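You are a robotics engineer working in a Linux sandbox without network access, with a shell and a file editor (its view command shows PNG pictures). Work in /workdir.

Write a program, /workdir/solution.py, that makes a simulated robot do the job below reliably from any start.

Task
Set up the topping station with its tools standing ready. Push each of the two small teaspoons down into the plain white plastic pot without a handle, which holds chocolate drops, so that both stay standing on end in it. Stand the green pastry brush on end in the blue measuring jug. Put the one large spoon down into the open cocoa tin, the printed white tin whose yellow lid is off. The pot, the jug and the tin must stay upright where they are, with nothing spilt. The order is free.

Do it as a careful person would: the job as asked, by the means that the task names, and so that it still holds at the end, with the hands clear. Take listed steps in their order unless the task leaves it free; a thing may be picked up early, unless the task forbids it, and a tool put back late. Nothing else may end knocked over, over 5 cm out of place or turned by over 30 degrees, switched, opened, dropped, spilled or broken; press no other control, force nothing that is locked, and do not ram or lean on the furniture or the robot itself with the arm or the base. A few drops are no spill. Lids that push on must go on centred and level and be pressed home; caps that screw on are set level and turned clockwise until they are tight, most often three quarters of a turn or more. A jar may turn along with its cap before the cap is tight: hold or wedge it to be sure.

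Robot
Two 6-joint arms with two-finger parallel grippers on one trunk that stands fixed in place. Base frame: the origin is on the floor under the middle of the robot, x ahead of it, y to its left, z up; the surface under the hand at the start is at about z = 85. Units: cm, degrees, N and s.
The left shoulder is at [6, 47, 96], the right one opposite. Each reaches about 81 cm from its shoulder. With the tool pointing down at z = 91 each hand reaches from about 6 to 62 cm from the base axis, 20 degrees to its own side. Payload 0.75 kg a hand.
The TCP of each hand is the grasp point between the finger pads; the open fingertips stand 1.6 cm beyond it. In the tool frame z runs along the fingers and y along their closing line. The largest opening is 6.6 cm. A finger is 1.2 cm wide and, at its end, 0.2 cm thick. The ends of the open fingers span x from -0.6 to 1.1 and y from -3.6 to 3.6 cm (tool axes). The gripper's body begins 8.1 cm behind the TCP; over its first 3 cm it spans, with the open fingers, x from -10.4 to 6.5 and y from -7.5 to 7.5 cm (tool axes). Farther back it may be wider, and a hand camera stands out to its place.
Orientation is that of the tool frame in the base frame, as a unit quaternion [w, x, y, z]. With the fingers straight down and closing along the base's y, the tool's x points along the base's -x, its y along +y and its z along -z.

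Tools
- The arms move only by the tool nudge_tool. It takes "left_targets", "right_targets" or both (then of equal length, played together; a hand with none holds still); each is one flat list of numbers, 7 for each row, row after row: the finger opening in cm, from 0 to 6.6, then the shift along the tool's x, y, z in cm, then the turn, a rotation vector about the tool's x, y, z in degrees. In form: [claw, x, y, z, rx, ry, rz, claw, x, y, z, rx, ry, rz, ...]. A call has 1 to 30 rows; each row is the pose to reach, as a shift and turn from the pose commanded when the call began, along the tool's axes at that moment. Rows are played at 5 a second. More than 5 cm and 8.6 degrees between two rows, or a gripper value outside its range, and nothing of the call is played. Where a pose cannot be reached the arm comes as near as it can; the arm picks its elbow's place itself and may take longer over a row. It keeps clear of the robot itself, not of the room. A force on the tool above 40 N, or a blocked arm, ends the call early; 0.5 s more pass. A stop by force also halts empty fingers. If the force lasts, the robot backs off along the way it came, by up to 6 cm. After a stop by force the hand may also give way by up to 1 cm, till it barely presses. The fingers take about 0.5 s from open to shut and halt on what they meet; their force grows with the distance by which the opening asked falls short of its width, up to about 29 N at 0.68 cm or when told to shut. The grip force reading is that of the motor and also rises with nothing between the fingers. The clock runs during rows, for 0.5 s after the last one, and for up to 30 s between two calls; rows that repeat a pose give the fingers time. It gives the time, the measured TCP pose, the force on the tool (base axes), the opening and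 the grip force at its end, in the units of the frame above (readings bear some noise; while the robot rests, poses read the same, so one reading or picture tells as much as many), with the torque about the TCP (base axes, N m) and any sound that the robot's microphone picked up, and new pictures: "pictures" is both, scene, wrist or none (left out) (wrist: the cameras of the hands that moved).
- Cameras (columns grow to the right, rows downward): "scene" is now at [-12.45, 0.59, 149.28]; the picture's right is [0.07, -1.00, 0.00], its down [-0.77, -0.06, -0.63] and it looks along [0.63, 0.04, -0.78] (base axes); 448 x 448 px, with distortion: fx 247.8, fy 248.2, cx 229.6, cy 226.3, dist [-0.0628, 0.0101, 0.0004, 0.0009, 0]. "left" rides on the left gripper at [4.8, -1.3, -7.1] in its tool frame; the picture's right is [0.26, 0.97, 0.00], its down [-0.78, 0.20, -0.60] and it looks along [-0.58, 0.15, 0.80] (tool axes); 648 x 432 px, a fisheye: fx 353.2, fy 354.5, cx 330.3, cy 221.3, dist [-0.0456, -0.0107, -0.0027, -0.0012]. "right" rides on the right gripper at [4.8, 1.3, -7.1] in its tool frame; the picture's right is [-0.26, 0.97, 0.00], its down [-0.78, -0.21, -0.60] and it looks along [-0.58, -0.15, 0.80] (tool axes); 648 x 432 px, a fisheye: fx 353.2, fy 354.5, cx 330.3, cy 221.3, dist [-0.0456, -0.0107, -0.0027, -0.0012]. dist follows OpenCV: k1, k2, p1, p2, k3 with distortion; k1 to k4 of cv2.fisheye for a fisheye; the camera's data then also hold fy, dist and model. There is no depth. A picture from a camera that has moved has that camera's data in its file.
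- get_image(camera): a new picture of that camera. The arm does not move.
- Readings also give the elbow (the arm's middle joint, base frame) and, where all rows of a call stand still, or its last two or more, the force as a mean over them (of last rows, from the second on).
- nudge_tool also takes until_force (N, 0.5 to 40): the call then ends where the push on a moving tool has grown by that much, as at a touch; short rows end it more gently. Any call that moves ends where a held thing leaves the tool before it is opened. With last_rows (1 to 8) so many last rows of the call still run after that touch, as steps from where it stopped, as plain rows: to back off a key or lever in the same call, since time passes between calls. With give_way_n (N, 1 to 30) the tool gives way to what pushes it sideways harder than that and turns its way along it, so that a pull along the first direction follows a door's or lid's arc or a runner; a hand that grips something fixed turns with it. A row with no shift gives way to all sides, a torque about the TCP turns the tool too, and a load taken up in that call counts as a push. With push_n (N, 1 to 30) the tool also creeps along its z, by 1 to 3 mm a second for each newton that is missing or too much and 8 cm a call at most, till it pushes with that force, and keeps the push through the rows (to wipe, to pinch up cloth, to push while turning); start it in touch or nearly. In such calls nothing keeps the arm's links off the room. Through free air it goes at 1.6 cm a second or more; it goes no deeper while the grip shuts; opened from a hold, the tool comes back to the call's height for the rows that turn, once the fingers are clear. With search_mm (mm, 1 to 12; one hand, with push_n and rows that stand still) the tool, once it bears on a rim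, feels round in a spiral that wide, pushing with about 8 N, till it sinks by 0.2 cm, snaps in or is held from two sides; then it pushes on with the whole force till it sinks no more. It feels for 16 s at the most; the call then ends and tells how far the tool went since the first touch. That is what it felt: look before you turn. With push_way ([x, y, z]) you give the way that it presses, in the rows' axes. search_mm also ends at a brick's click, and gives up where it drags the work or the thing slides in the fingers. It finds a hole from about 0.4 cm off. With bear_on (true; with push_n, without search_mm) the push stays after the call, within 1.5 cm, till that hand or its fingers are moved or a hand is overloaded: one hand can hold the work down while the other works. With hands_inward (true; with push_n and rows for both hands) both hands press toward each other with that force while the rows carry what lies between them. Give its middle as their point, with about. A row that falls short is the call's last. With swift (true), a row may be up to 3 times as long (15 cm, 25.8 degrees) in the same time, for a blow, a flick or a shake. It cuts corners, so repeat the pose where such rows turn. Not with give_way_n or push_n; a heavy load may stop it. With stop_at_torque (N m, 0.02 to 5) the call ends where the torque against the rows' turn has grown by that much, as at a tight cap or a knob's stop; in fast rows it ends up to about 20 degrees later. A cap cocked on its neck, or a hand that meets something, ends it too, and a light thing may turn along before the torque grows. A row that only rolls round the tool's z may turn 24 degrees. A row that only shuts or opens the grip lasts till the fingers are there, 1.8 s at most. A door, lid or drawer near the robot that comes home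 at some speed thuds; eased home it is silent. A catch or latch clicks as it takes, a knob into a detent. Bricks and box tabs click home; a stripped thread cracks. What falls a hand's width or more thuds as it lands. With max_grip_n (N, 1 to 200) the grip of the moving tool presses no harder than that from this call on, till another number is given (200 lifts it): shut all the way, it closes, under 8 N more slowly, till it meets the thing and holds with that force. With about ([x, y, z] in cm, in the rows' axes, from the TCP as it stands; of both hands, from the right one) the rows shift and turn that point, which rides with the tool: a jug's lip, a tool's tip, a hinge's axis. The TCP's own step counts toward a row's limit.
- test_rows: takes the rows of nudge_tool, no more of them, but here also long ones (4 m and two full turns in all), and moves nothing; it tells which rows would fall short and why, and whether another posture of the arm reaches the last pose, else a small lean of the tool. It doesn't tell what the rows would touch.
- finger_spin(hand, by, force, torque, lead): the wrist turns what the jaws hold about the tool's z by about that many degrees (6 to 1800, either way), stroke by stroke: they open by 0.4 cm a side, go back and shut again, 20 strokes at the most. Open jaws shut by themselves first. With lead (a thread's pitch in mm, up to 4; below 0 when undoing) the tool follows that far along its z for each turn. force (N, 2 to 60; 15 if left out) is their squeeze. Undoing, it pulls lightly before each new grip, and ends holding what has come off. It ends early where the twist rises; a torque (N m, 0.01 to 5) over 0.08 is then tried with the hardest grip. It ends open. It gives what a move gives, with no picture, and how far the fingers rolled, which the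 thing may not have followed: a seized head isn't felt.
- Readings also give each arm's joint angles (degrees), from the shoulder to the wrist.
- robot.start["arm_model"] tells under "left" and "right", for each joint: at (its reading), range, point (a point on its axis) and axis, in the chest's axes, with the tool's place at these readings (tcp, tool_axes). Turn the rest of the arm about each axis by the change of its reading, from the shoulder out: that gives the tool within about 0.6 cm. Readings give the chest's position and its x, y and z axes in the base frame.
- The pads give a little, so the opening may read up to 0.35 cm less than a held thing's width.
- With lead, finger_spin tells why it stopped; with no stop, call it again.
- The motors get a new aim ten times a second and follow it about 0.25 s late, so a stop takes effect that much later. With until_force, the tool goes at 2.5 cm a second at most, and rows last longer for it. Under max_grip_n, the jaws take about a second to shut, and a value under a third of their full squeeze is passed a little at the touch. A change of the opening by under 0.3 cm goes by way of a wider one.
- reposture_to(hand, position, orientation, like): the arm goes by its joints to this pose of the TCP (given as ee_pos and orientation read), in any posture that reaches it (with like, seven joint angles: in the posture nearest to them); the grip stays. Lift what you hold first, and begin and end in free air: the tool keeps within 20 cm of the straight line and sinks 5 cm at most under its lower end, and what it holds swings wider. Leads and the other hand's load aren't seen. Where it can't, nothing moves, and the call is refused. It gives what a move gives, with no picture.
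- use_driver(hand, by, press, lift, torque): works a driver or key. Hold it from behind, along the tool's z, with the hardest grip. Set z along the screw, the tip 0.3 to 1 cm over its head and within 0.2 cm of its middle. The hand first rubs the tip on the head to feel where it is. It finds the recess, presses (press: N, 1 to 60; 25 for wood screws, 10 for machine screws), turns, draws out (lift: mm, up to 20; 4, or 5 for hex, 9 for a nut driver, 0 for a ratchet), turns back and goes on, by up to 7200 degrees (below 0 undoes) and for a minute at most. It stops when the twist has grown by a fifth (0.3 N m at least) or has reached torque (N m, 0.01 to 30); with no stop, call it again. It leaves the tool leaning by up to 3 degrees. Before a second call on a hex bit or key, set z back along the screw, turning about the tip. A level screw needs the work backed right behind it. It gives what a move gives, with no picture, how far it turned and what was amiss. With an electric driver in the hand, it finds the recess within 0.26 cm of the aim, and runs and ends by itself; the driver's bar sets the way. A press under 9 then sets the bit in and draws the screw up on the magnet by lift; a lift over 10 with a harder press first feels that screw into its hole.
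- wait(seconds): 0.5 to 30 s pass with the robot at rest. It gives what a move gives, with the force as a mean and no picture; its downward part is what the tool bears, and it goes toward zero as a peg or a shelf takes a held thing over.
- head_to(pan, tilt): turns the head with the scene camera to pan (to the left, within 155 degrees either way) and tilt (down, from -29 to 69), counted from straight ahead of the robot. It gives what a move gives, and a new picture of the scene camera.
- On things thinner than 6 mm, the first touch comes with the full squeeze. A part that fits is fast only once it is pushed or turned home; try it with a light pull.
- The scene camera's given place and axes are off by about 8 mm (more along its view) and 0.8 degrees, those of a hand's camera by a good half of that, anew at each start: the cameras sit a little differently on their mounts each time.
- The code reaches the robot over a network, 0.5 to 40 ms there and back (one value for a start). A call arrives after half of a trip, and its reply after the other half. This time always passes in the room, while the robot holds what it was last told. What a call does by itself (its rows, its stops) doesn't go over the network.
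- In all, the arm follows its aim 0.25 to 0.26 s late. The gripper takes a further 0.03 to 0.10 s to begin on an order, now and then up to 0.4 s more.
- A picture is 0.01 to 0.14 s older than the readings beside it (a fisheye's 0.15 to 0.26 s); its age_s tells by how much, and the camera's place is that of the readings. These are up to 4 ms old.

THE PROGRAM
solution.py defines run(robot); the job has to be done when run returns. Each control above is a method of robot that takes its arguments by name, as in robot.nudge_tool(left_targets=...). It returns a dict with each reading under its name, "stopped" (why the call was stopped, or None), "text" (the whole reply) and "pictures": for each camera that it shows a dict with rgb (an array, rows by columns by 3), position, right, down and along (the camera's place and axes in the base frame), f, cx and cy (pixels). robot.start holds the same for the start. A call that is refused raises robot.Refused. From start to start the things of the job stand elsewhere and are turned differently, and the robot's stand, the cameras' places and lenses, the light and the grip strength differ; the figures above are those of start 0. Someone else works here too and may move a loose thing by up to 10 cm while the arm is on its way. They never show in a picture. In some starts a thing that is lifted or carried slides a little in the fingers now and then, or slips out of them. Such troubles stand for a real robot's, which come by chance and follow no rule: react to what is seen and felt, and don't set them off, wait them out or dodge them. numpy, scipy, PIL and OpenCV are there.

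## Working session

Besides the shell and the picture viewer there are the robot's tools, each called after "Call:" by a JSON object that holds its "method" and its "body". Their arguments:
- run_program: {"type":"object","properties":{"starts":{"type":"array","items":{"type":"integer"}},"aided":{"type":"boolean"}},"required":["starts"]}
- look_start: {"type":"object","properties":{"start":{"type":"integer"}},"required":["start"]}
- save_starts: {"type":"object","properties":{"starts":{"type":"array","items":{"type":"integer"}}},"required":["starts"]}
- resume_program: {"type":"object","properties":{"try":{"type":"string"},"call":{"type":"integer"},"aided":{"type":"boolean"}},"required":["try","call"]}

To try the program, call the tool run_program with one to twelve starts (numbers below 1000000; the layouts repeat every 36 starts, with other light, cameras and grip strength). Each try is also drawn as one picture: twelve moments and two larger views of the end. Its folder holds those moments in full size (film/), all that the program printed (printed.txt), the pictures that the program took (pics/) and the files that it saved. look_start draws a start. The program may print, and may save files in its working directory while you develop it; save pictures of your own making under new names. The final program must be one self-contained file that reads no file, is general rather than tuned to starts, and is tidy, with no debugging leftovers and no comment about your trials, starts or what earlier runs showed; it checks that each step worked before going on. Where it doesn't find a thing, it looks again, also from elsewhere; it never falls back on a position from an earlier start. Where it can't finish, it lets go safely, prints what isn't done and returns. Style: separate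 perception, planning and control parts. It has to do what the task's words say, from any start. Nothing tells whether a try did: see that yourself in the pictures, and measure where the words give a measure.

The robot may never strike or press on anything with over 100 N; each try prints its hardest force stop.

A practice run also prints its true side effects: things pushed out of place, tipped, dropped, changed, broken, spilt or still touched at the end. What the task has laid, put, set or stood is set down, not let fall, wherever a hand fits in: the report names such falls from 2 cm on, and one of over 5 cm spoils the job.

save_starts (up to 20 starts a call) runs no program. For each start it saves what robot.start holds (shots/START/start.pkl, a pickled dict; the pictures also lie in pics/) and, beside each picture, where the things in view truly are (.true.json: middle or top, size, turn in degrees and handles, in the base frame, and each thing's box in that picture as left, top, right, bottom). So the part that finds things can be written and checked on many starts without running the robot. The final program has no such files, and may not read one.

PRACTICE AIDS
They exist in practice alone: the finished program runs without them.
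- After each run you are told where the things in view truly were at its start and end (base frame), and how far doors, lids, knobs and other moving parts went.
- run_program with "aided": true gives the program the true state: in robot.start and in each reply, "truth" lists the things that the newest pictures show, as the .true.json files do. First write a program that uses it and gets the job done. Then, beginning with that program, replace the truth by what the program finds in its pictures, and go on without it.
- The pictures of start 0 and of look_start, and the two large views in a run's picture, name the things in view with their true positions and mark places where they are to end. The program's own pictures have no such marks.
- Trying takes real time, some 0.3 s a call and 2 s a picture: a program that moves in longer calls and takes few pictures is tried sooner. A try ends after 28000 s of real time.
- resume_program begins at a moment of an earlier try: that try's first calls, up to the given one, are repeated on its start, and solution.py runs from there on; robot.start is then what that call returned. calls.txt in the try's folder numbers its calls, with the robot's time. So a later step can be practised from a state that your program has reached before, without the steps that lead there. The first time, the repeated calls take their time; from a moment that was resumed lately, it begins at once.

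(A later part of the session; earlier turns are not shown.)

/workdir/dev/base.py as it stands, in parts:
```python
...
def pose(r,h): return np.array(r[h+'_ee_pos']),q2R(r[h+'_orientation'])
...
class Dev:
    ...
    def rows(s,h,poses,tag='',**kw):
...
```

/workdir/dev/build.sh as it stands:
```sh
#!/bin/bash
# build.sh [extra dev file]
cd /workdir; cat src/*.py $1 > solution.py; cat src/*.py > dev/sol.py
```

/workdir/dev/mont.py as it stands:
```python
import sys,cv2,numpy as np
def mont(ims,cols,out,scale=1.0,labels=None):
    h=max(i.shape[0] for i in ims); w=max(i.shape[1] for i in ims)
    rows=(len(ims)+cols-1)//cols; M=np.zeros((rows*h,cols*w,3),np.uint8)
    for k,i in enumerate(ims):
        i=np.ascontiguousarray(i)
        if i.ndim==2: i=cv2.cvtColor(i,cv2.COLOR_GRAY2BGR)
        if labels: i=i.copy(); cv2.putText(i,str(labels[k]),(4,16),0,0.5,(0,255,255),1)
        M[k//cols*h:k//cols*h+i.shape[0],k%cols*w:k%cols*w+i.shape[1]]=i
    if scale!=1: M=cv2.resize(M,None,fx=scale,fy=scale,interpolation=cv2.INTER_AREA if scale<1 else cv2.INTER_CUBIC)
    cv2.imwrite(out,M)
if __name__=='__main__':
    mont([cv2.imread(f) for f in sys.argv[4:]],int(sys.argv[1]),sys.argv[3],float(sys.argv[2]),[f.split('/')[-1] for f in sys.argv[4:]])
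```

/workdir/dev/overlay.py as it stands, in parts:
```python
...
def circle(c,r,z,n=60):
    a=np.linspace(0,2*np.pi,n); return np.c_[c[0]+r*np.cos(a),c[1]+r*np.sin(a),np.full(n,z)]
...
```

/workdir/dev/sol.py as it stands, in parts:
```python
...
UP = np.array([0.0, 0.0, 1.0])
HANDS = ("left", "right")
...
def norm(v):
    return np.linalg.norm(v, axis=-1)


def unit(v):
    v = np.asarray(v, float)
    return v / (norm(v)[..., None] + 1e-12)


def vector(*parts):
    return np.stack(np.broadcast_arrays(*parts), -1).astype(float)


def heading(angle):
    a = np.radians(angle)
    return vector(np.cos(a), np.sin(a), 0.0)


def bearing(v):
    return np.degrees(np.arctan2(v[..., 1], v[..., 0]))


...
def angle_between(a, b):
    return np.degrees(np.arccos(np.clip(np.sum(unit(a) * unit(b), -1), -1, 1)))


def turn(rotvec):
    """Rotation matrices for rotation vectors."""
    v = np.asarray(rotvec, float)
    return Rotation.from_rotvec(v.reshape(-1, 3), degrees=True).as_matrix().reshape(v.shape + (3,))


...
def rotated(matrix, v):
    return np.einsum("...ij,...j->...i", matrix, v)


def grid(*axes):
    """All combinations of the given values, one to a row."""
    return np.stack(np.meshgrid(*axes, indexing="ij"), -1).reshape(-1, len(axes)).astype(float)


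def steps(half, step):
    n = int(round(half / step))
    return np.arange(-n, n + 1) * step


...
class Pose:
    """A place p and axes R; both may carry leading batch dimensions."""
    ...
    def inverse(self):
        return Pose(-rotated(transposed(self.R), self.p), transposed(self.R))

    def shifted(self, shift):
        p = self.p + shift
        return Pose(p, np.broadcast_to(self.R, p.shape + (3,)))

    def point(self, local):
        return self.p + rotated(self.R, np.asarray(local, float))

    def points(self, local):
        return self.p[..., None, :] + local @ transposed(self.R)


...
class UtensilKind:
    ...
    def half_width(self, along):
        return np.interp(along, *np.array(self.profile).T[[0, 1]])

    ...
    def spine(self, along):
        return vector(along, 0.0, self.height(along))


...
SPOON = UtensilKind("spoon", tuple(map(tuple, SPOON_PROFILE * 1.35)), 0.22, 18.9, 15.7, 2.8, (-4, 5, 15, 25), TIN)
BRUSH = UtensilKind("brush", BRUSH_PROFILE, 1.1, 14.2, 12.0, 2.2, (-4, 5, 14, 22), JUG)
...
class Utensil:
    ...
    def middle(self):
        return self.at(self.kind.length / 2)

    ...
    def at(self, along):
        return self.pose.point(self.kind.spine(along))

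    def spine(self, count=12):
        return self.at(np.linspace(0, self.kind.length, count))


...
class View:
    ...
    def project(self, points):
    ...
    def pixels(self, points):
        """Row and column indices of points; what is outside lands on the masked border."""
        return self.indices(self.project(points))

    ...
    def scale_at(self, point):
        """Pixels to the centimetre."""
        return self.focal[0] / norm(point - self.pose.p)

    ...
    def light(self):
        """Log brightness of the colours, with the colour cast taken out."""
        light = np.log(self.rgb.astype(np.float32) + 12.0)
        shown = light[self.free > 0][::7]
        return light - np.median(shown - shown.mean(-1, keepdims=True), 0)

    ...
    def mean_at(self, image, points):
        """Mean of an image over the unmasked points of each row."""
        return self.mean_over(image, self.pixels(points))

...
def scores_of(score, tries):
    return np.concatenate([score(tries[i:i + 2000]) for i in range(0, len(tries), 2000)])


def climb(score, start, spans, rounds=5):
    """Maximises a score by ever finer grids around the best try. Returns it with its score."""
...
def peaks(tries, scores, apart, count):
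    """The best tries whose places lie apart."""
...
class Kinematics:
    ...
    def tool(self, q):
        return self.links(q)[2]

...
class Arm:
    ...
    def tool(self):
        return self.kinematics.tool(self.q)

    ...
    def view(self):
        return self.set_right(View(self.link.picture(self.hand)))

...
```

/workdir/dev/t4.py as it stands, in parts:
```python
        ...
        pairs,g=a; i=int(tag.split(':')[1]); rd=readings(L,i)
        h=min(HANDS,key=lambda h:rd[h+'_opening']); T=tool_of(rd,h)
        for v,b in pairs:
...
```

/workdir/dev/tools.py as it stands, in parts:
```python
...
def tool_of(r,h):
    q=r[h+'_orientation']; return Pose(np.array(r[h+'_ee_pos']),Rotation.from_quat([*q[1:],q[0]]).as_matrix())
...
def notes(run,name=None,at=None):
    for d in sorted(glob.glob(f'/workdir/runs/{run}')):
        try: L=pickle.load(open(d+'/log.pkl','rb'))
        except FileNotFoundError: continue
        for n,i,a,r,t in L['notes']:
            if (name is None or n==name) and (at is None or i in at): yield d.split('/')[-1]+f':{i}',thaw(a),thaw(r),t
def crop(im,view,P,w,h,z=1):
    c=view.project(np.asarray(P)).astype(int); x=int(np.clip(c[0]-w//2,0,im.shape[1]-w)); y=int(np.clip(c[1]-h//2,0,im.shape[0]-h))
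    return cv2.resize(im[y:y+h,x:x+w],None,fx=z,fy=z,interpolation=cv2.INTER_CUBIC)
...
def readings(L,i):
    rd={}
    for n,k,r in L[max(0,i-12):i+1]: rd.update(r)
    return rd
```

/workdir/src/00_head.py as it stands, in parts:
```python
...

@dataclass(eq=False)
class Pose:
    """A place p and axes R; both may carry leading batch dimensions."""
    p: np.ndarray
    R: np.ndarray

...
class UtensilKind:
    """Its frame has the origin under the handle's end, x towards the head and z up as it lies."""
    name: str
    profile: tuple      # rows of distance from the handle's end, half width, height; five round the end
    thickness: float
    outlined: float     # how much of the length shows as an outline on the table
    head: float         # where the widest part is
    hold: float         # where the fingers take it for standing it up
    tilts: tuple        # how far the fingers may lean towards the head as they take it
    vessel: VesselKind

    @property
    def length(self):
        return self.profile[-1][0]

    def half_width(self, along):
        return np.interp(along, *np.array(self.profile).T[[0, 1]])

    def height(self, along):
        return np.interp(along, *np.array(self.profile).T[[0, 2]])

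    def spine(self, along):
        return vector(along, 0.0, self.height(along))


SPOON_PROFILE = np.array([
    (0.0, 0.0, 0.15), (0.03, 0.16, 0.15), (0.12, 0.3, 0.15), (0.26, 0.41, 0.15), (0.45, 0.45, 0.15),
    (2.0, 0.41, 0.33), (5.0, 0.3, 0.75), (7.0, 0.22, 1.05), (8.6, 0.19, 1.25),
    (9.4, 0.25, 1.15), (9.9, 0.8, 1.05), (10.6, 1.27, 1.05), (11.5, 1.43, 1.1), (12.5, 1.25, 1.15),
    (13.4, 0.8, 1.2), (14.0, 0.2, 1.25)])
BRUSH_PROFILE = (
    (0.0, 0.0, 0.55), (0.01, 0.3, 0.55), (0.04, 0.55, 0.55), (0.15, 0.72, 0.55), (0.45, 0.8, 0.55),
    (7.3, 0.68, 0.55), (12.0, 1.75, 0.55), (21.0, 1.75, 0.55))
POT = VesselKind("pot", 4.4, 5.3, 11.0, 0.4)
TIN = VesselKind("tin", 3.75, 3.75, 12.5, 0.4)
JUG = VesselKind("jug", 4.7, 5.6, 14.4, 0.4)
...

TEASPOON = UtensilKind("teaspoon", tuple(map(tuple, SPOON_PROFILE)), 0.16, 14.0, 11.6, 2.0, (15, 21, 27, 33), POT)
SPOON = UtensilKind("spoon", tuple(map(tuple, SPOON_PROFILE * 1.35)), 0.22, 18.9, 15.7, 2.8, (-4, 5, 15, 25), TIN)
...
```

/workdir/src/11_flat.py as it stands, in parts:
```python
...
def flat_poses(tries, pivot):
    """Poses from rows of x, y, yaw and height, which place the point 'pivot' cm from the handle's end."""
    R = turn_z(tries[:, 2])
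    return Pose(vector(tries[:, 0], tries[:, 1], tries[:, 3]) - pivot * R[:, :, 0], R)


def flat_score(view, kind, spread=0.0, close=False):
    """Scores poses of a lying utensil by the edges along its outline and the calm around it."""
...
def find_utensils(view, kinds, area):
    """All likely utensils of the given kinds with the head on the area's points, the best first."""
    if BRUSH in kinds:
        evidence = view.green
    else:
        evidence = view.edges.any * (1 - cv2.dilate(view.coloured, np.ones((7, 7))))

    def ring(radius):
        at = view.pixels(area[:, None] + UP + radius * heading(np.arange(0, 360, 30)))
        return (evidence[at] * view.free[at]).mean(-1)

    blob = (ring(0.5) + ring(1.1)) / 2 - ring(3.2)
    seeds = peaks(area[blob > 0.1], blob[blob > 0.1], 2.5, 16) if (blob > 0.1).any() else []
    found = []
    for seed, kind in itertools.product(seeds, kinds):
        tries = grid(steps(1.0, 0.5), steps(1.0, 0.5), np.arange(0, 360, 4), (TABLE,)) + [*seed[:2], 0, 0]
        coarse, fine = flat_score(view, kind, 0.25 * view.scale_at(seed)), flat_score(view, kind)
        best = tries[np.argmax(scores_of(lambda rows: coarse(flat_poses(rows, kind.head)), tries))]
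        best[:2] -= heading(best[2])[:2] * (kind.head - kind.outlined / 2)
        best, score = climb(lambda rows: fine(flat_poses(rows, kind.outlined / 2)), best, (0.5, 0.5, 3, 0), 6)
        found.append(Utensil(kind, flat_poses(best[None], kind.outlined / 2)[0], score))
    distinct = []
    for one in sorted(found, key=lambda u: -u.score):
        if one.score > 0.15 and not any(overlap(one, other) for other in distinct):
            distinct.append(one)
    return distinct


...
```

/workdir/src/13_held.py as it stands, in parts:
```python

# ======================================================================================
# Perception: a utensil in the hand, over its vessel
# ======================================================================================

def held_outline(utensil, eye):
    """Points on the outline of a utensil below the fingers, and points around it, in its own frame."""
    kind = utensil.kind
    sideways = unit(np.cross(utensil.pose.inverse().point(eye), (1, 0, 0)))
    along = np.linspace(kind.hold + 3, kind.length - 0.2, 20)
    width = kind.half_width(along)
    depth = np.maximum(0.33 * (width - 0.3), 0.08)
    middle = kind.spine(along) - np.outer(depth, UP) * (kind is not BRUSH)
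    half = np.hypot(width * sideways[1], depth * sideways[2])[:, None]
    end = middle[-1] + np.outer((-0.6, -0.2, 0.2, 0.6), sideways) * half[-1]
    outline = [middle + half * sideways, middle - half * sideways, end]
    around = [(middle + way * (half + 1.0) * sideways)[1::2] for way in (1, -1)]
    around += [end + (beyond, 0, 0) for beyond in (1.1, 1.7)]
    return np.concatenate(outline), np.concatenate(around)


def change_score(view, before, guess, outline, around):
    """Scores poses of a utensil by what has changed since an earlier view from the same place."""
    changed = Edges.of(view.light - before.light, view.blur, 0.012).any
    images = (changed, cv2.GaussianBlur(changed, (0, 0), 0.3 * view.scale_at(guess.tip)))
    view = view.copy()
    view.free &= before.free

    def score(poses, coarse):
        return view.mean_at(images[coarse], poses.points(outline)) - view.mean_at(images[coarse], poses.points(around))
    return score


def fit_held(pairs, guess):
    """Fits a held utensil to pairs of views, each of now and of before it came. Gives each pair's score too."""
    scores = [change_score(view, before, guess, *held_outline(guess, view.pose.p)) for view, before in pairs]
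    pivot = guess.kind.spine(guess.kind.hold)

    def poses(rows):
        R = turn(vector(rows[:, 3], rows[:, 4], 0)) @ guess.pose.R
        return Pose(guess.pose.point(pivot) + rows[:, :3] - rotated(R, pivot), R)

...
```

View /workdir/dev/m.png

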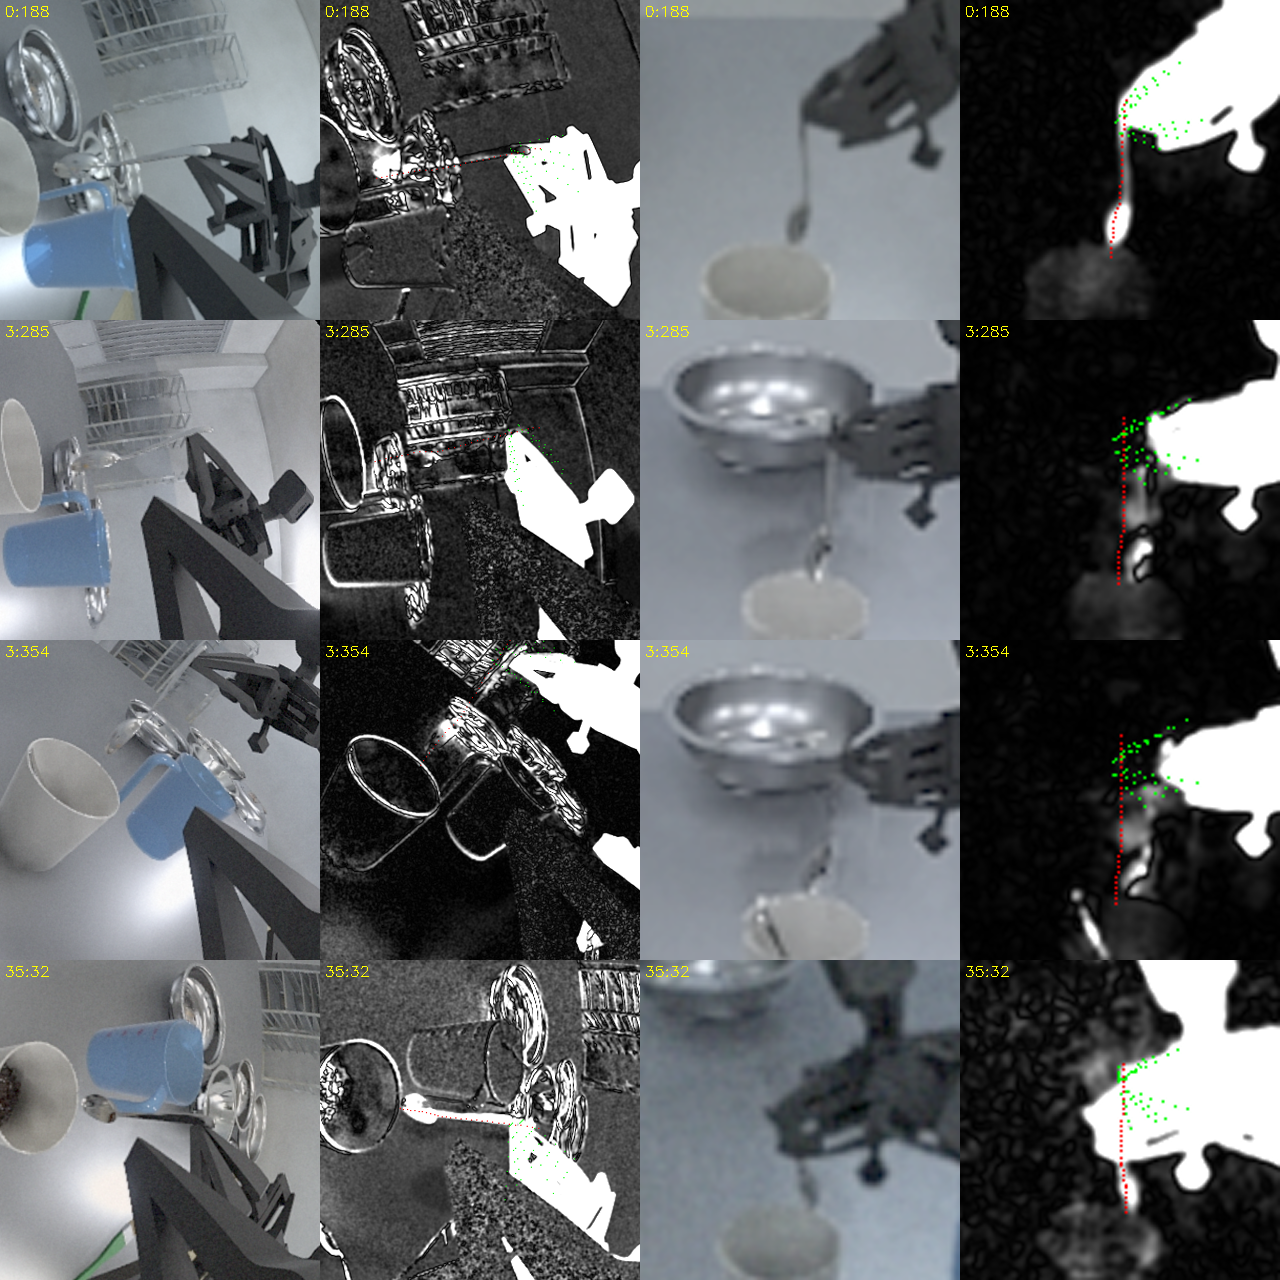

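```bash
cd /workdir/dev; cat > t5.py <<'E'
from tools import *
last=(None,-99)
for tag,a,r,T in notes('010_*','fit_held'):
    pairs,g=a; run,i=tag.split(':'); i=int(i)
    first=run!=last[0] or i-last[1]>12; last=(run,i)
    v,b=pairs[0]
    ga,gb=[cv2.GaussianBlur(x.light.mean(-1),(0,0),1.2) for x in(v,b)]
    sh,_=cv2.phaseCorrelate(ga[20:300,100:550],gb[20:300,100:550])
    u=[t for t in T if t['name'].split()[-1]==g.kind.name and t['centre'][2]>100]
    if first and u: 
        t=u[0]; ext=t['foot_top_z'][1]-t['foot_top_z'][0]
        R=g.pose.R; e=np.abs(R[2])@np.array(t['size'])
        print(tag,g.kind.name,'guess tilt %.0f'%angle_between(R[:,2],UP),'lat %.0f'%(90-angle_between(R[:,1],UP)),'true',t['tilt'],'yaw',t['yaw'],'guess yaw %.0f'%bearing(R[:,0]),'ext %.1f %.1f'%(ext,e),'dz %.1f'%(t['centre'][2]-g.middle[2]),'shift',np.array(sh))
E
timeout 300 python3 t5.py
```

```text
010_start0:101 brush guess tilt 89 lat 1 true 94 yaw -94.0 guess yaw -89 ext 21.3 21.0 dz -1.1 shift [ 0.21 -0.04]
010_start0:173 teaspoon guess tilt 90 lat 0 true 95 yaw 11.0 guess yaw -72 ext 14.1 14.0 dz -0.6 shift [ 1.08 -0.84]
010_start0:248 teaspoon guess tilt 90 lat 0 true 83 yaw 13.0 guess yaw -110 ext 14.2 14.0 dz -1.4 shift [ 0.63 -0.68]
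010_start27:33 teaspoon guess tilt 90 lat -0 true 92 yaw 12.0 guess yaw -2 ext 14.1 14.0 dz -1.2 shift [ 0.22 -0.4 ]
010_start27:101 teaspoon guess tilt 89 lat 0 true 95 yaw 46.0 guess yaw 42 ext 14.2 14.0 dz -0.8 shift [-0.48  0.32]
010_start27:183 spoon guess tilt 89 lat 0 true 91 yaw 111.0 guess yaw 57 ext 19.3 18.9 dz -1.5 shift [-0.45  0.15]
010_start27:236 spoon guess tilt 90 lat 1 true 89 yaw -63.0 guess yaw 149 ext 17.8 19.0 dz 0.3 shift [-0.05  0.09]
010_start27:270 brush guess tilt 90 lat 0 true 89 yaw -140.0 guess yaw -117 ext 21.0 21.0 dz -0.4 shift [ 0.07 -1.21]
010_start27:333 teaspoon guess tilt 90 lat -0 true 96 yaw 50.0 guess yaw -1 ext 14.3 14.0 dz -0.9 shift [-0.11  0.  ]
010_start27:384 teaspoon guess tilt 90 lat -0 true 99 yaw 67.0 guess yaw 75 ext 14.3 14.0 dz -1.1 shift [-0.32 -0.2 ]
010_start27:435 spoon guess tilt 90 lat 0 true 95 yaw 154.0 guess yaw 67 ext 19.3 18.9 dz -0.2 shift [-0.71  0.06]
010_start27:508 teaspoon guess tilt 90 lat 0 true 85 yaw 108.0 guess yaw -165 ext 14.1 14.0 dz -1.0 shift [0.33 0.18]
010_start27:573 spoon guess tilt 95 lat 0 true 89 yaw 13.0 guess yaw -50 ext 19.1 19.0 dz -1.4 shift [-0.06 -0.03]
010_start27:682 spoon guess tilt 96 lat -0 true 87 yaw 0.0 guess yaw -47 ext 19.1 19.0 dz -2.1 shift [-0.05  0.14]
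010_start27:782 spoon guess tilt 84 lat -0 true 100 yaw 98.0 guess yaw 117 ext 19.1 19.0 dz -1.4 shift [0.14 0.34]
010_start27:864 spoon guess tilt 90 lat -1 true 92 yaw 61.0 guess yaw 78 ext 19.1 18.9 dz -2.5 shift [-0.99 -0.13]
010_start27:928 spoon guess tilt 84 lat -0 true 100 yaw 97.0 guess yaw 118 ext 19.1 19.0 dz -1.4 shift [-0.5 -0.1]
010_start27:984 spoon guess tilt 84 lat -0 true 94 yaw 102.0 guess yaw 139 ext 19.2 19.0 dz -0.3 shift [-0.08 -0.05]
010_start27:1025 spoon guess tilt 90 lat -0 true 93 yaw 85.0 guess yaw 123 ext 19.2 18.9 dz -2.1 shift [0.21 0.13]
010_start3:285 teaspoon guess tilt 89 lat 0 true 88 yaw 147.0 guess yaw -108 ext 14.3 14.0 dz 1.2 shift [ 0.32 -0.36]
010_start3:354 teaspoon guess tilt 90 lat 0 true 97 yaw 79.0 guess yaw -127 ext 14.3 14.0 dz 0.8 shift [ 0.32 -0.73]
010_start3:410 spoon guess tilt 90 lat 0 true 100 yaw 163.0 guess yaw 51 ext 19.1 18.9 dz 0.6 shift [-0.42 -0.55]
010_start3:654 brush guess tilt 83 lat 0 true 86 yaw 142.0 guess yaw -150 ext 21.4 21.0 dz 1.2 shift [ 0.8  -1.16]
010_start3:781 spoon guess tilt 84 lat -1 true 115 yaw -89.0 guess yaw 94 ext 18.0 19.0 dz 0.2 shift [-0.26  0.36]
010_start35:29 teaspoon guess tilt 90 lat 0 true 94 yaw -81.0 guess yaw -156 ext 14.1 14.0 dz -0.1 shift [ 1.35 -0.18]
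010_start35:82 teaspoon guess tilt 96 lat -1 true 97 yaw -54.0 guess yaw -54 ext 14.0 14.1 dz 0.5 shift [-0.14 -0.43]
010_start35:143 teaspoon guess tilt 90 lat -0 true 92 yaw -16.0 guess yaw 131 ext 14.0 14.0 dz 0.2 shift [ 0.44 -0.6 ]
010_start35:236 brush guess tilt 90 lat 0 true 91 yaw -24.0 guess yaw -48 ext 21.2 21.0 dz -1.1 shift [ 0.59 -1.04]
```

```bash
cd /workdir; python3 - <<'E'
p='src/13_held.py'; s=open(p).read()
new='''

# ======================================================================================
# Perception: a utensil in the hand, over its vessel
# ======================================================================================

def change_map(view, before, place):
    """How surely each pixel differs from an earlier view, 0 to 1. The camera may have swayed a little."""
    now, then = (cv2.GaussianBlur(one.light, (0, 0), 0.8 * view.blur) for one in (view, before))
    row, column = view.pixels(place)
    window = np.s_[max(row - 110, 0):row + 110, max(column - 110, 0):column + 110]
    alike = cv2.GaussianBlur(np.float32(np.abs(now - then).max(-1) < 0.4) * view.free, (0, 0), 4)[window] ** 4
    details = [(grey - cv2.GaussianBlur(grey, (0, 0), 3))[window] * alike for grey in (then.mean(-1), now.mean(-1))]

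    def swayed(image, shift):
        return cv2.warpAffine(image, np.c_[np.eye(2), shift], image.shape[1::-1], borderMode=cv2.BORDER_REPLICATE)

    sway = climb(lambda shifts: -np.array([np.abs(swayed(details[0], shift) - details[1]).sum() for shift in shifts]),
                 (0, 0), (2, 2), 4)[0]
    then = swayed(then, sway)
    then += np.median((now - then)[window], (0, 1))
    near = cv2.getStructuringElement(cv2.MORPH_CROSS, (3, 3))
    change = np.maximum(np.maximum(now - cv2.dilate(then, near), cv2.erode(then, near) - now), 0).mean(-1)
    return change / (change + 0.025 + 2 * np.median(np.abs(now - then)[window]))


def body_points(utensil, eye, along):
    """Points on a stretch of a utensil as it shows to an eye, and points beside it, in its own frame."""
    kind = utensil.kind
    sideways = unit(np.cross(utensil.pose.inverse().point(eye), (1, 0, 0)))
    width = kind.half_width(along)
    belly = np.maximum(0.33 * (width - 0.45), 0) * (kind is not BRUSH)
    middle = kind.spine(along) - np.outer(belly, UP)
    half = np.hypot(width * sideways[1], (belly + kind.thickness / 2) * sideways[2])[:, None]
    return (np.concatenate([middle + share * half * sideways for share in (-0.7, 0, 0.7)]),
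            np.concatenate([middle + way * (half + 0.75) * sideways for way in (1, -1)]))


def change_score(view, change, guess, body, beside):
    """Scores poses of a utensil by the change on it less that beside it, in a coarse or a fine way."""
    images = [cv2.GaussianBlur(change, (0, 0), spread * view.scale_at(guess.tip)) for spread in (0.07, 0.3)]

    def score(poses, coarse):
        return view.mean_at(images[coarse], poses.points(body)) - view.mean_at(images[coarse], poses.points(beside))
    return score


def fit_hanging(view, before, guess, ways, reaches, lean_axis, most_lean):
    """Fits a held utensil by shifting it along two ways and leaning it about its head."""
    kind = guess.kind
    body, beside = body_points(guess, view.pose.p, np.r_[np.linspace(kind.hold + 1.5, kind.head - 2.5, 10),
                                                        np.linspace(kind.head - 2, kind.length - 0.3, 12)])
    beyond = kind.spine(kind.length) + grid((0.7, 1.1, 1.5), (-0.4, 0.4), (-0.4, 0.4))
    score = change_score(view, change_map(view, before, guess.middle), guess, body, np.concatenate([beside, beyond]))

    def poses(rows):
        R = turn(rows[:, 2:] * lean_axis) @ guess.pose.R
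        return Pose(guess.at(kind.head) + rows[:, :2] @ ways - rotated(R, kind.spine(kind.head)), R)

    def total(coarse):
        def scores(rows):
            tried = poses(rows)
            at_fingers = (tried.point(kind.spine(kind.hold)) - guess.at(kind.hold)) @ np.linalg.pinv(ways)
            return score(tried, coarse) - 0.1 * np.sum((at_fingers / reaches) ** 2, -1) - 0.05 * (rows[:, 2] / 20) ** 2
        return scores

    tries = grid(steps(reaches[0] + most_lean / 8, 0.4), steps(reaches[1], 0.4), steps(most_lean, 4))
    spans = np.array([0.3, 0.3, min(most_lean, 3)])
    starts = [climb(total(True), start, spans, 3)[0] for start in peaks(tries, scores_of(total(True), tries), 1.0, 4)]
    best = max((climb(total(False), start, spans) for start in starts), key=lambda fit: fit[1])[0]
    found = poses(best[None])
    return Utensil(kind, found[0], float(score(found, False)[0])), best


def fit_held(close_views, far_views, guess, closing):
    """Fits a held utensil to two pairs of views, each of now and of before it came. Gives both scores too.

    The close views give its lean, which is likeliest about the fingers' closing line, and its place but
    for the distance. The far views give that.
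    """
    eye = close_views[0].pose.p
    ahead = unit((guess.middle - eye) * [1, 1, 0])
    lean_axis = unit(ahead + 4 * (ahead @ closing) * closing * [1, 1, 0])
    close = fit_hanging(*close_views, guess, np.array([np.cross(ahead, UP), UP]), (4.5, 3.5), lean_axis, 32)[0]
    ray = unit(close.at(guess.kind.head) - eye)
    far, shift = fit_hanging(*far_views, close, np.array([ray, UP]), (5.0, 0.9), UP, 0)
    return replace(close, pose=close.pose.shifted(shift[0] * ray)), (close.score, far.score)


def fit_standing(view, before, vessel, guess):
    """Finds the handle of a utensil that was let go in a vessel, wherever it has come to lean."""
    kind = guess.kind
    body, beside = body_points(guess, view.pose.p, np.linspace(0.4, kind.length - vessel.kind.height + 1.5, 8))
    score = change_score(view, change_map(view, before, vessel.mouth), guess, body, beside)

    def poses(rows):
        tops = vessel.mouth + vector(rows[:, 0], rows[:, 1], 0)
        axis = np.cross(guess.pose.R[:, 0], unit(guess.tip - tops))
        R = turn(unit(axis) * angle_between(guess.pose.R[:, 0], guess.tip - tops)[:, None]) @ guess.pose.R
        return Pose(guess.tip - rotated(R, kind.spine(kind.length)), R)

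    tries = grid(*[steps(vessel.kind.rim_radius + 0.5, 0.25)] * 2)
    scores = score(poses(tries), False) - 0.02 * angle_between(poses(tries).R[:, :, 0], guess.pose.R[:, 0]) / 5
    return Utensil(kind, poses(tries)[np.argmax(scores)], float(scores.max()))
'''
open(p,'w').write(new)
E
dev/build.sh; cd dev; cat > t6.py <<'E'
from tools import *
from multiprocessing import Pool
def job(run):
    L=pickle.load(open(f'/workdir/runs/{run}/log.pkl','rb'))['log']; out=[]; ves=None; last=-99
    for tag,a,r,T in notes(run):
        if len(a)==3 and isinstance(a[1],Vessel) and isinstance(a[0],View): ves=a[1]; continue
        if not(len(a)==2 and isinstance(a[0],list)): continue
        pairs,g=a; i=int(tag.split(':')[1]); first=i-last>12; last=i
        rd=readings(L,i); h=min(HANDS,key=lambda h:rd[h+'_opening']); tool=tool_of(rd,h); kind=g.kind
        u=[t for t in T if t['name'].split()[-1]==kind.name and t['centre'][2]>100]; v=[t for t in T if t['name'].endswith(kind.vessel.name)]
        if not(u and v): continue
        true=np.array(u[0]['centre'])-(np.array([*v[0]['centre'][:2],85])-(1.5*heading(v[0]['yaw']) if kind is BRUSH else 0))
        flipped=rd[h+'_opening']<0.3
        gs=[g]
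        if flipped:
            c=kind.spine(kind.hold); R=turn((180,0,0)); gs.append(Utensil(kind,g.pose@Pose(c-R@c,R)))
        t0=time.time(); s,sc=max((fit_held(pairs[0],pairs[1],x,tool.R[:,1]) for x in gs),key=lambda f:sum(f[1])); dt=time.time()-t0
        mid=[kind.length/2,0,0.7*(1.35 if kind is SPOON else 1) if kind is not BRUSH else 0.55]
        e=s.pose.point(mid)-ves.foot-true; eo=r[0].pose.point(mid)-ves.foot-true
        ims=[]
        for vw,b in pairs:
            w=min(int(24*vw.scale_at(g.middle)),430); dm=cv2.cvtColor((change_map(vw,b,g.middle)*255).astype(np.uint8),cv2.COLOR_GRAY2BGR)
            z=200/w; im=crop(dm,vw,g.middle,w,w,z); c=vw.project(g.middle).astype(int); o=np.array([np.clip(c[0]-w//2,0,dm.shape[1]-w),np.clip(c[1]-w//2,0,dm.shape[0]-w)])
            for p in (vw.project(s.spine(9))-o)*z: cv2.circle(im,(int(p[0]),int(p[1])),1,(0,0,255),-1)
            ims.append(im[:200,:200])
        ang=angle_between(unit((g.middle-pairs[0][0].pose.p)*[1,1,0]),tool.R[:,1]); ang=min(ang,180-ang)
        out.append((tag[9:],kind.name[0]+('F' if flipped else ' '),first,sc,e,eo,angle_between(s.pose.R[:,2],UP)-u[0]['tilt'],angle_between(g.pose.R[:,2],UP)-u[0]['tilt'],ang,dt,ims))
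    return out
cv2.setNumThreads(1)
with Pool(2,maxtasksperchild=1) as p: R=[x for o in p.map(job,['010_start27','010_start0','010_start3','010_start35'],1) for x in o]
pickle.dump(R,open('/tmp/held.pkl','wb'))
for x in R:
    if x[2]: print(x[0],x[1],'%.2f %.2f'%x[3],x[4].round(1),'old',x[5].round(1),'pitch %.0f was %.0f view %.0f'%x[6:9])
E=np.array([x[4] for x in R]); O=np.array([x[5] for x in R]); print(len(R),np.percentile(norm(E[:,:2]),[50,75,90]),np.percentile(norm(O[:,:2]),[50,75,90]),np.percentile(abs(E[:,2]),[50,90]),np.mean([x[9] for x in R]))
F=[x for x in R if x[2]][:18]
mont([i for x in F for i in x[10]],6,'m.png',labels=[x[0]+x[1] for x in F for i in x[10]])
E
rm -f m.png; export OMP_NUM_THREADS=1 OPENBLAS_NUM_THREADS=1; time timeout 500 python3 t6.py
```

```text
27:33 t  0.62 0.36 [-0.3 -0.2 -0. ] old [-0.2  0.1  0.3] pitch 0 was -2 view 54
27:101 tF 0.50 0.39 [ 0.1 -0.3  0.2] old [-0.4 -0.5  0.3] pitch -2 was -6 view 69
27:183 sF 0.46 0.47 [ 0.  -0.5  2.4] old [-0.1 -0.4  0.9] pitch 0 was -2 view 56
27:236 sF 0.55 0.03 [-10.    6.6  -2.1] old [-5.5  9.   2.2] pitch 6 was 1 view 47
27:270 b  0.75 0.71 [-0.  -0.3 -0.6] old [-0.3 -0.5 -0.8] pitch 1 was 1 view 45
27:333 tF 0.54 0.30 [-0.2 -0.  -0.1] old [-0.7 -0.2  0.6] pitch -4 was -6 view 55
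27:384 tF 0.57 0.25 [-0.2 -0.6  0.7] old [ 0.  -0.5  1. ] pitch -7 was -9 view 49
27:435 sF 0.50 0.53 [ 0.1 -0.3  0.3] old [ 0.1 -0.4  0.6] pitch -4 was -5 view 35
27:508 t  0.51 0.21 [ 0.3  0.  -0. ] old [-0.7  0.  -0.1] pitch -2 was 5 view 35
27:573 s  0.35 0.21 [0.7 0.1 2.9] old [-2.4 -0.4  1.5] pitch 13 was 6 view 37
27:682 s  0.72 0.15 [-6.2  1.9  6.4] old [1.2 8.2 5. ] pitch -17 was 9 view 43
27:782 s  0.42 0.21 [ 0.1 -0.9  3. ] old [2.2 6.7 3.1] pitch -10 was -16 view 46
27:864 s  0.49 0.39 [ 0.2  0.2 -0.3] old [ 0.4 -0.4 -0.2] pitch 3 was -2 view 40
27:928 s  0.42 0.32 [ 0.3  0.1 -0.1] old [2.5 6.9 3.6] pitch -14 was -16 view 47
27:984 s  0.41 0.37 [ 0.1 -0.2  0.3] old [-8.   2.6  2.6] pitch -4 was -10 view 28
27:1025 s  0.41 0.32 [0.6 0.1 0.2] old [-3.5  5.7  4.6] pitch -2 was -3 view 38
0:101 b  0.72 0.50 [-0.1 -0.  -0.9] old [-0.2 -1.7 -2. ] pitch -4 was -5 view 49
0:173 t  0.54 0.50 [-0.  0.  0.] old [-1.9  0.5  1.3] pitch 1 was -5 view 57
0:248 t  0.27 0.45 [-0.2  0.5  0.4] old [ 0.6  0.7 -0.4] pitch 12 was 7 view 51
3:285 t  0.38 0.37 [-0.   0.5 -0.5] old [ 1.2 -0.1 -1.8] pitch -5 was 1 view 27
3:354 t  0.42 0.41 [ 0.   0.2 -1. ] old [-0.2  0.5 -0.6] pitch -2 was -7 view 26
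3:410 sF 0.69 0.35 [-0.2  0.1  0. ] old [-0.  -0.1 -0.2] pitch -5 was -10 view 71
3:654 b  0.78 0.49 [ 0.1  0.2 -1.6] old [ 0.3 -0.1 -0.4] pitch -5 was -3 view 29
3:781 s  0.40 0.12 [-1.8  0.1  4. ] old [-2.7  7.2  1. ] pitch -34 was -31 view 85
35:29 tF 0.61 0.51 [-0.1 -0.7 -0.2] old [-0.3  0.   0. ] pitch -4 was -4 view 28
35:82 t  0.62 0.43 [-0.1  0.3 -0.1] old [-0.1  0.3 -0.2] pitch 3 was -1 view 58
35:143 t  0.49 0.60 [ 0.1  0.3 -0.3] old [ 0.3  1.4 -0.1] pitch 1 was -2 view 24
35:236 b  0.79 0.65 [ 0.4 -0.  -0.6] old [ 0.2 -0.1 -0. ] pitch 2 was -1 view 50
83 [0.55 1.29 6.18] [1.04 2.44 7.62] [0.5  2.85] 0.9740195762680237
real	1m14.650s
user	1m53.012s
sys	0m4.393s
```

View /workdir/dev/m.png

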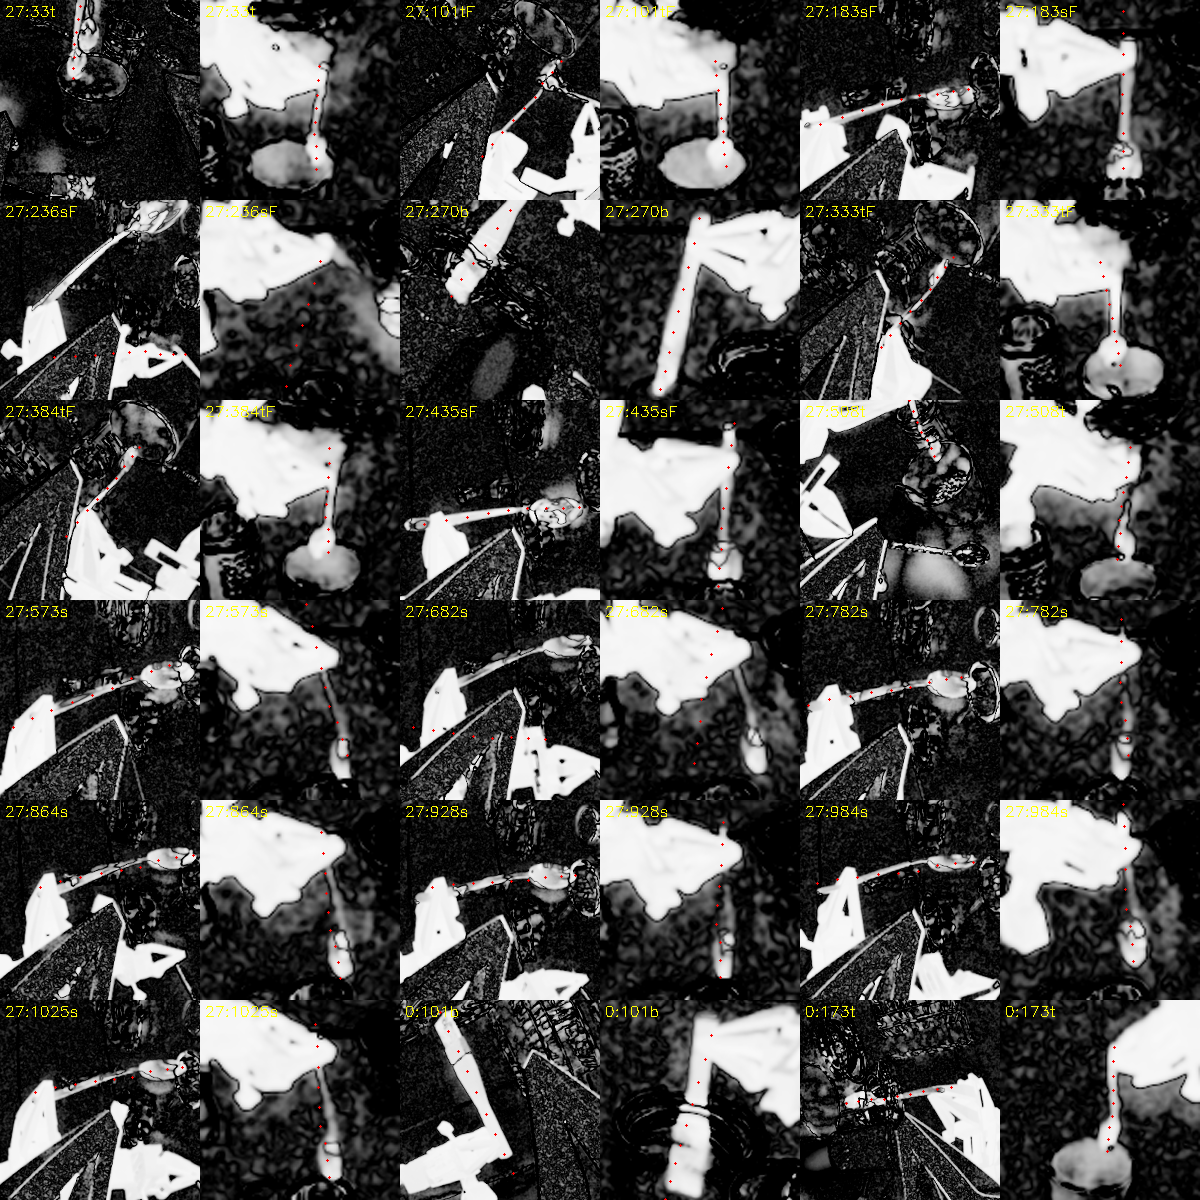

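```bash
cd /workdir; python3 - <<'E'
def edit(p,*pairs):
    s=open(p).read()
    for a,b in pairs:
        if isinstance(a,tuple):
            i=s.index(a[0]); j=s.index(a[1],i) if a[1] else len(s); s=s[:i]+b+s[j:]
        else:
            assert a in s,(p,a); s=s.replace(a,b)
    open(p,'w').write(s)
open('dev/ed.py','w').write('''def edit(p,*pairs):
    p='/workdir/'+p; s=open(p).read()
    for a,b in pairs:
        if isinstance(a,tuple):
            i=s.index(a[0]); j=s.index(a[1],i) if a[1] else len(s); s=s[:i]+b+s[j:]
        else:
            assert a in s,(p,a); s=s.replace(a,b)
    open(p,'w').write(s)
''')
edit('src/00_head.py',
('''    vessel: VesselKind

    @property
    def length''','''    squeeze: float      # the grip that keeps it from swinging without rolling it over
    vessel: VesselKind
    aside: float        # how far off the vessel's middle it is set down
    leans: tuple        # how far it may lean to that side, so that it comes to rest on the nearest rim

    @property
    def length'''),
(('TEASPOON = UtensilKind','\n\n\n@dataclass(eq=False)\nclass Vessel'),
'''TEASPOON = UtensilKind("teaspoon", tuple(map(tuple, SPOON_PROFILE)), thickness=0.16, outlined=14.0, head=11.6,
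                       hold=3.2, tilts=(12, 20, 28, 36), squeeze=18, vessel=POT, aside=2.5, leans=(10,))
SPOON = UtensilKind("spoon", tuple(map(tuple, SPOON_PROFILE * 1.35)), thickness=0.22, outlined=18.9, head=15.7,
                    hold=5.6, tilts=(5, 14, 23, 32), squeeze=25, vessel=TIN, aside=0.0, leans=(1, 7))
BRUSH = UtensilKind("brush", BRUSH_PROFILE, thickness=1.1, outlined=14.2, head=18.0,
                    hold=3.4, tilts=(-4, 5, 14, 23), squeeze=30, vessel=JUG, aside=1.9, leans=(9,))'''))
edit('src/11_flat.py',
("lambda rows: coarse(flat_poses(rows, kind.head))","lambda rows: coarse(flat_poses(rows, widest))"),
("(kind.head - kind.outlined / 2)","(widest - kind.outlined / 2)"),
("        coarse, fine = flat_score(view, kind, 0.25","        widest = 0.83 * kind.outlined\n        coarse, fine = flat_score(view, kind, 0.25"))
edit('src/13_held.py',
('''    return change / (change + 0.025 + 2 * np.median(np.abs(now - then)[window]))
''','''    change /= change + 0.025 + 2 * np.median(np.abs(now - then)[window])
    change[(view.free & before.free) == 0] = UNKNOWN_CHANGE
    change[arm_mask(view, (then - now).mean(-1), view.scale_at(place))] = UNKNOWN_CHANGE
    return change


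def arm_mask(view, darkening, scale):
    """Where a black arm has come into the picture: large solid patches that have gone dark."""
    disc = cv2.getStructuringElement(cv2.MORPH_ELLIPSE, (2 * int(0.45 * scale) + 1,) * 2)
    solid = cv2.morphologyEx(np.uint8((darkening > 0.4) & (view.green < 0.3)), cv2.MORPH_OPEN, disc)
    _, labels, stats, _ = cv2.connectedComponentsWithStats(solid)
    large = (stats[:, cv2.CC_STAT_AREA] > 30 * scale ** 2)[labels] * solid
    return cv2.dilate(large, disc) > 0
'''),
('def change_map(','UNKNOWN_CHANGE = 0.2\n\n\ndef change_map('),
("view.mean_at(images[coarse], poses.points(body)) - view.mean_at(images[coarse], poses.points(beside))",
 "images[coarse][view.pixels(poses.points(body))].mean(-1) - images[coarse][view.pixels(poses.points(beside))].mean(-1)"),
("np.linspace(kind.head - 2, kind.length - 0.3, 12)","np.linspace(kind.head - 2, kind.length - 0.3, 12)"),
("(4.5, 3.5), lean_axis, 32)","(4.5, 4.0), lean_axis, 32)"))
E
dev/build.sh; cd dev; rm -f m.png; export OMP_NUM_THREADS=1 OPENBLAS_NUM_THREADS=1; time timeout 500 python3 t6.py
```

```text
27:33 t  0.32 0.39 [-0.  -0.1 -0.5] old [-0.2  0.1  0.3] pitch -3 was -2 view 54
27:101 tF 0.40 0.37 [ 0.2 -0.2  1.1] old [-0.4 -0.5  0.3] pitch -6 was -6 view 69
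27:183 sF 0.44 0.39 [-0.1 -0.5  2.8] old [-0.1 -0.4  0.9] pitch -0 was -2 view 56
27:236 sF 0.46 0.10 [0.5 4.5 1.5] old [-5.5  9.   2.2] pitch -6 was 1 view 47
27:270 b  0.73 0.73 [ 0.  -0.4 -0.5] old [-0.3 -0.5 -0.8] pitch 1 was 1 view 45
27:333 tF 0.58 0.33 [-0.2  0.2  0. ] old [-0.7 -0.2  0.6] pitch -3 was -6 view 55
27:384 tF 0.57 0.21 [-0.2 -0.5  1. ] old [ 0.  -0.5  1. ] pitch -6 was -9 view 49
27:435 sF 0.47 0.51 [0.7 0.3 0.5] old [ 0.1 -0.4  0.6] pitch -6 was -5 view 35
27:508 t  0.48 0.23 [ 0.3  0.1 -0.1] old [-0.7  0.  -0.1] pitch -2 was 5 view 35
27:573 s  0.42 0.31 [1.4 0.8 0.2] old [-2.4 -0.4  1.5] pitch 7 was 6 view 37
27:682 s  0.35 0.12 [1.8 7.6 2.9] old [1.2 8.2 5. ] pitch 22 was 9 view 43
27:782 s  0.44 0.34 [ 0.2 -0.7 -0.4] old [2.2 6.7 3.1] pitch -20 was -16 view 46
27:864 s  0.50 0.40 [ 0.6 -0.2 -0.3] old [ 0.4 -0.4 -0.2] pitch -2 was -2 view 40
27:928 s  0.44 0.36 [ 0.8 -0.3  0.2] old [2.5 6.9 3.6] pitch -19 was -16 view 47
27:984 s  0.42 0.42 [ 0.6 -0.5  0.3] old [-8.   2.6  2.6] pitch -9 was -10 view 28
27:1025 s  0.46 0.38 [ 1.  -0.4  0.2] old [-3.5  5.7  4.6] pitch -5 was -3 view 38
0:101 b  0.77 0.43 [-0.  -0.2 -0.7] old [-0.2 -1.7 -2. ] pitch -5 was -5 view 49
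0:173 t  0.54 0.48 [-0.   0.1 -0.2] old [-1.9  0.5  1.3] pitch -1 was -5 view 57
0:248 t  0.31 0.37 [ 0.5  0.5 -0.8] old [ 0.6  0.7 -0.4] pitch 20 was 7 view 51
3:285 t  0.39 0.15 [-0.1  0.7 -0.3] old [ 1.2 -0.1 -1.8] pitch -6 was 1 view 27
3:354 t  0.43 0.21 [ 0.   0.2 -0.7] old [-0.2  0.5 -0.6] pitch -1 was -7 view 26
3:410 sF 0.67 0.33 [-0.3  0.3 -0.4] old [-0.  -0.1 -0.2] pitch -5 was -10 view 71
3:654 b  0.80 0.47 [ 0.1  1.3 -0.9] old [ 0.3 -0.1 -0.4] pitch -5 was -3 view 29
3:781 s  0.34 0.04 [ 0.4  2.3 -2.1] old [-2.7  7.2  1. ] pitch -32 was -31 view 85
35:29 tF 0.62 0.12 [-0.2 -0.6 -0.2] old [-0.3  0.   0. ] pitch -4 was -4 view 28
35:82 t  0.50 0.39 [-0.1  0.2 -0.4] old [-0.1  0.3 -0.2] pitch 1 was -1 view 58
35:143 t  0.47 0.30 [ 0.1  0.3 -0.5] old [ 0.3  1.4 -0.1] pitch 1 was -2 view 24
35:236 b  0.78 0.61 [ 0.3 -0.2 -0.1] old [ 0.2 -0.1 -0. ] pitch 2 was -1 view 50
83 [0.66 1.27 2.12] [1.04 2.44 7.62] [0.46 1.96] 1.2238486129117299
real	1m33.812s
user	2m1.757s
sys	0m4.201s
```

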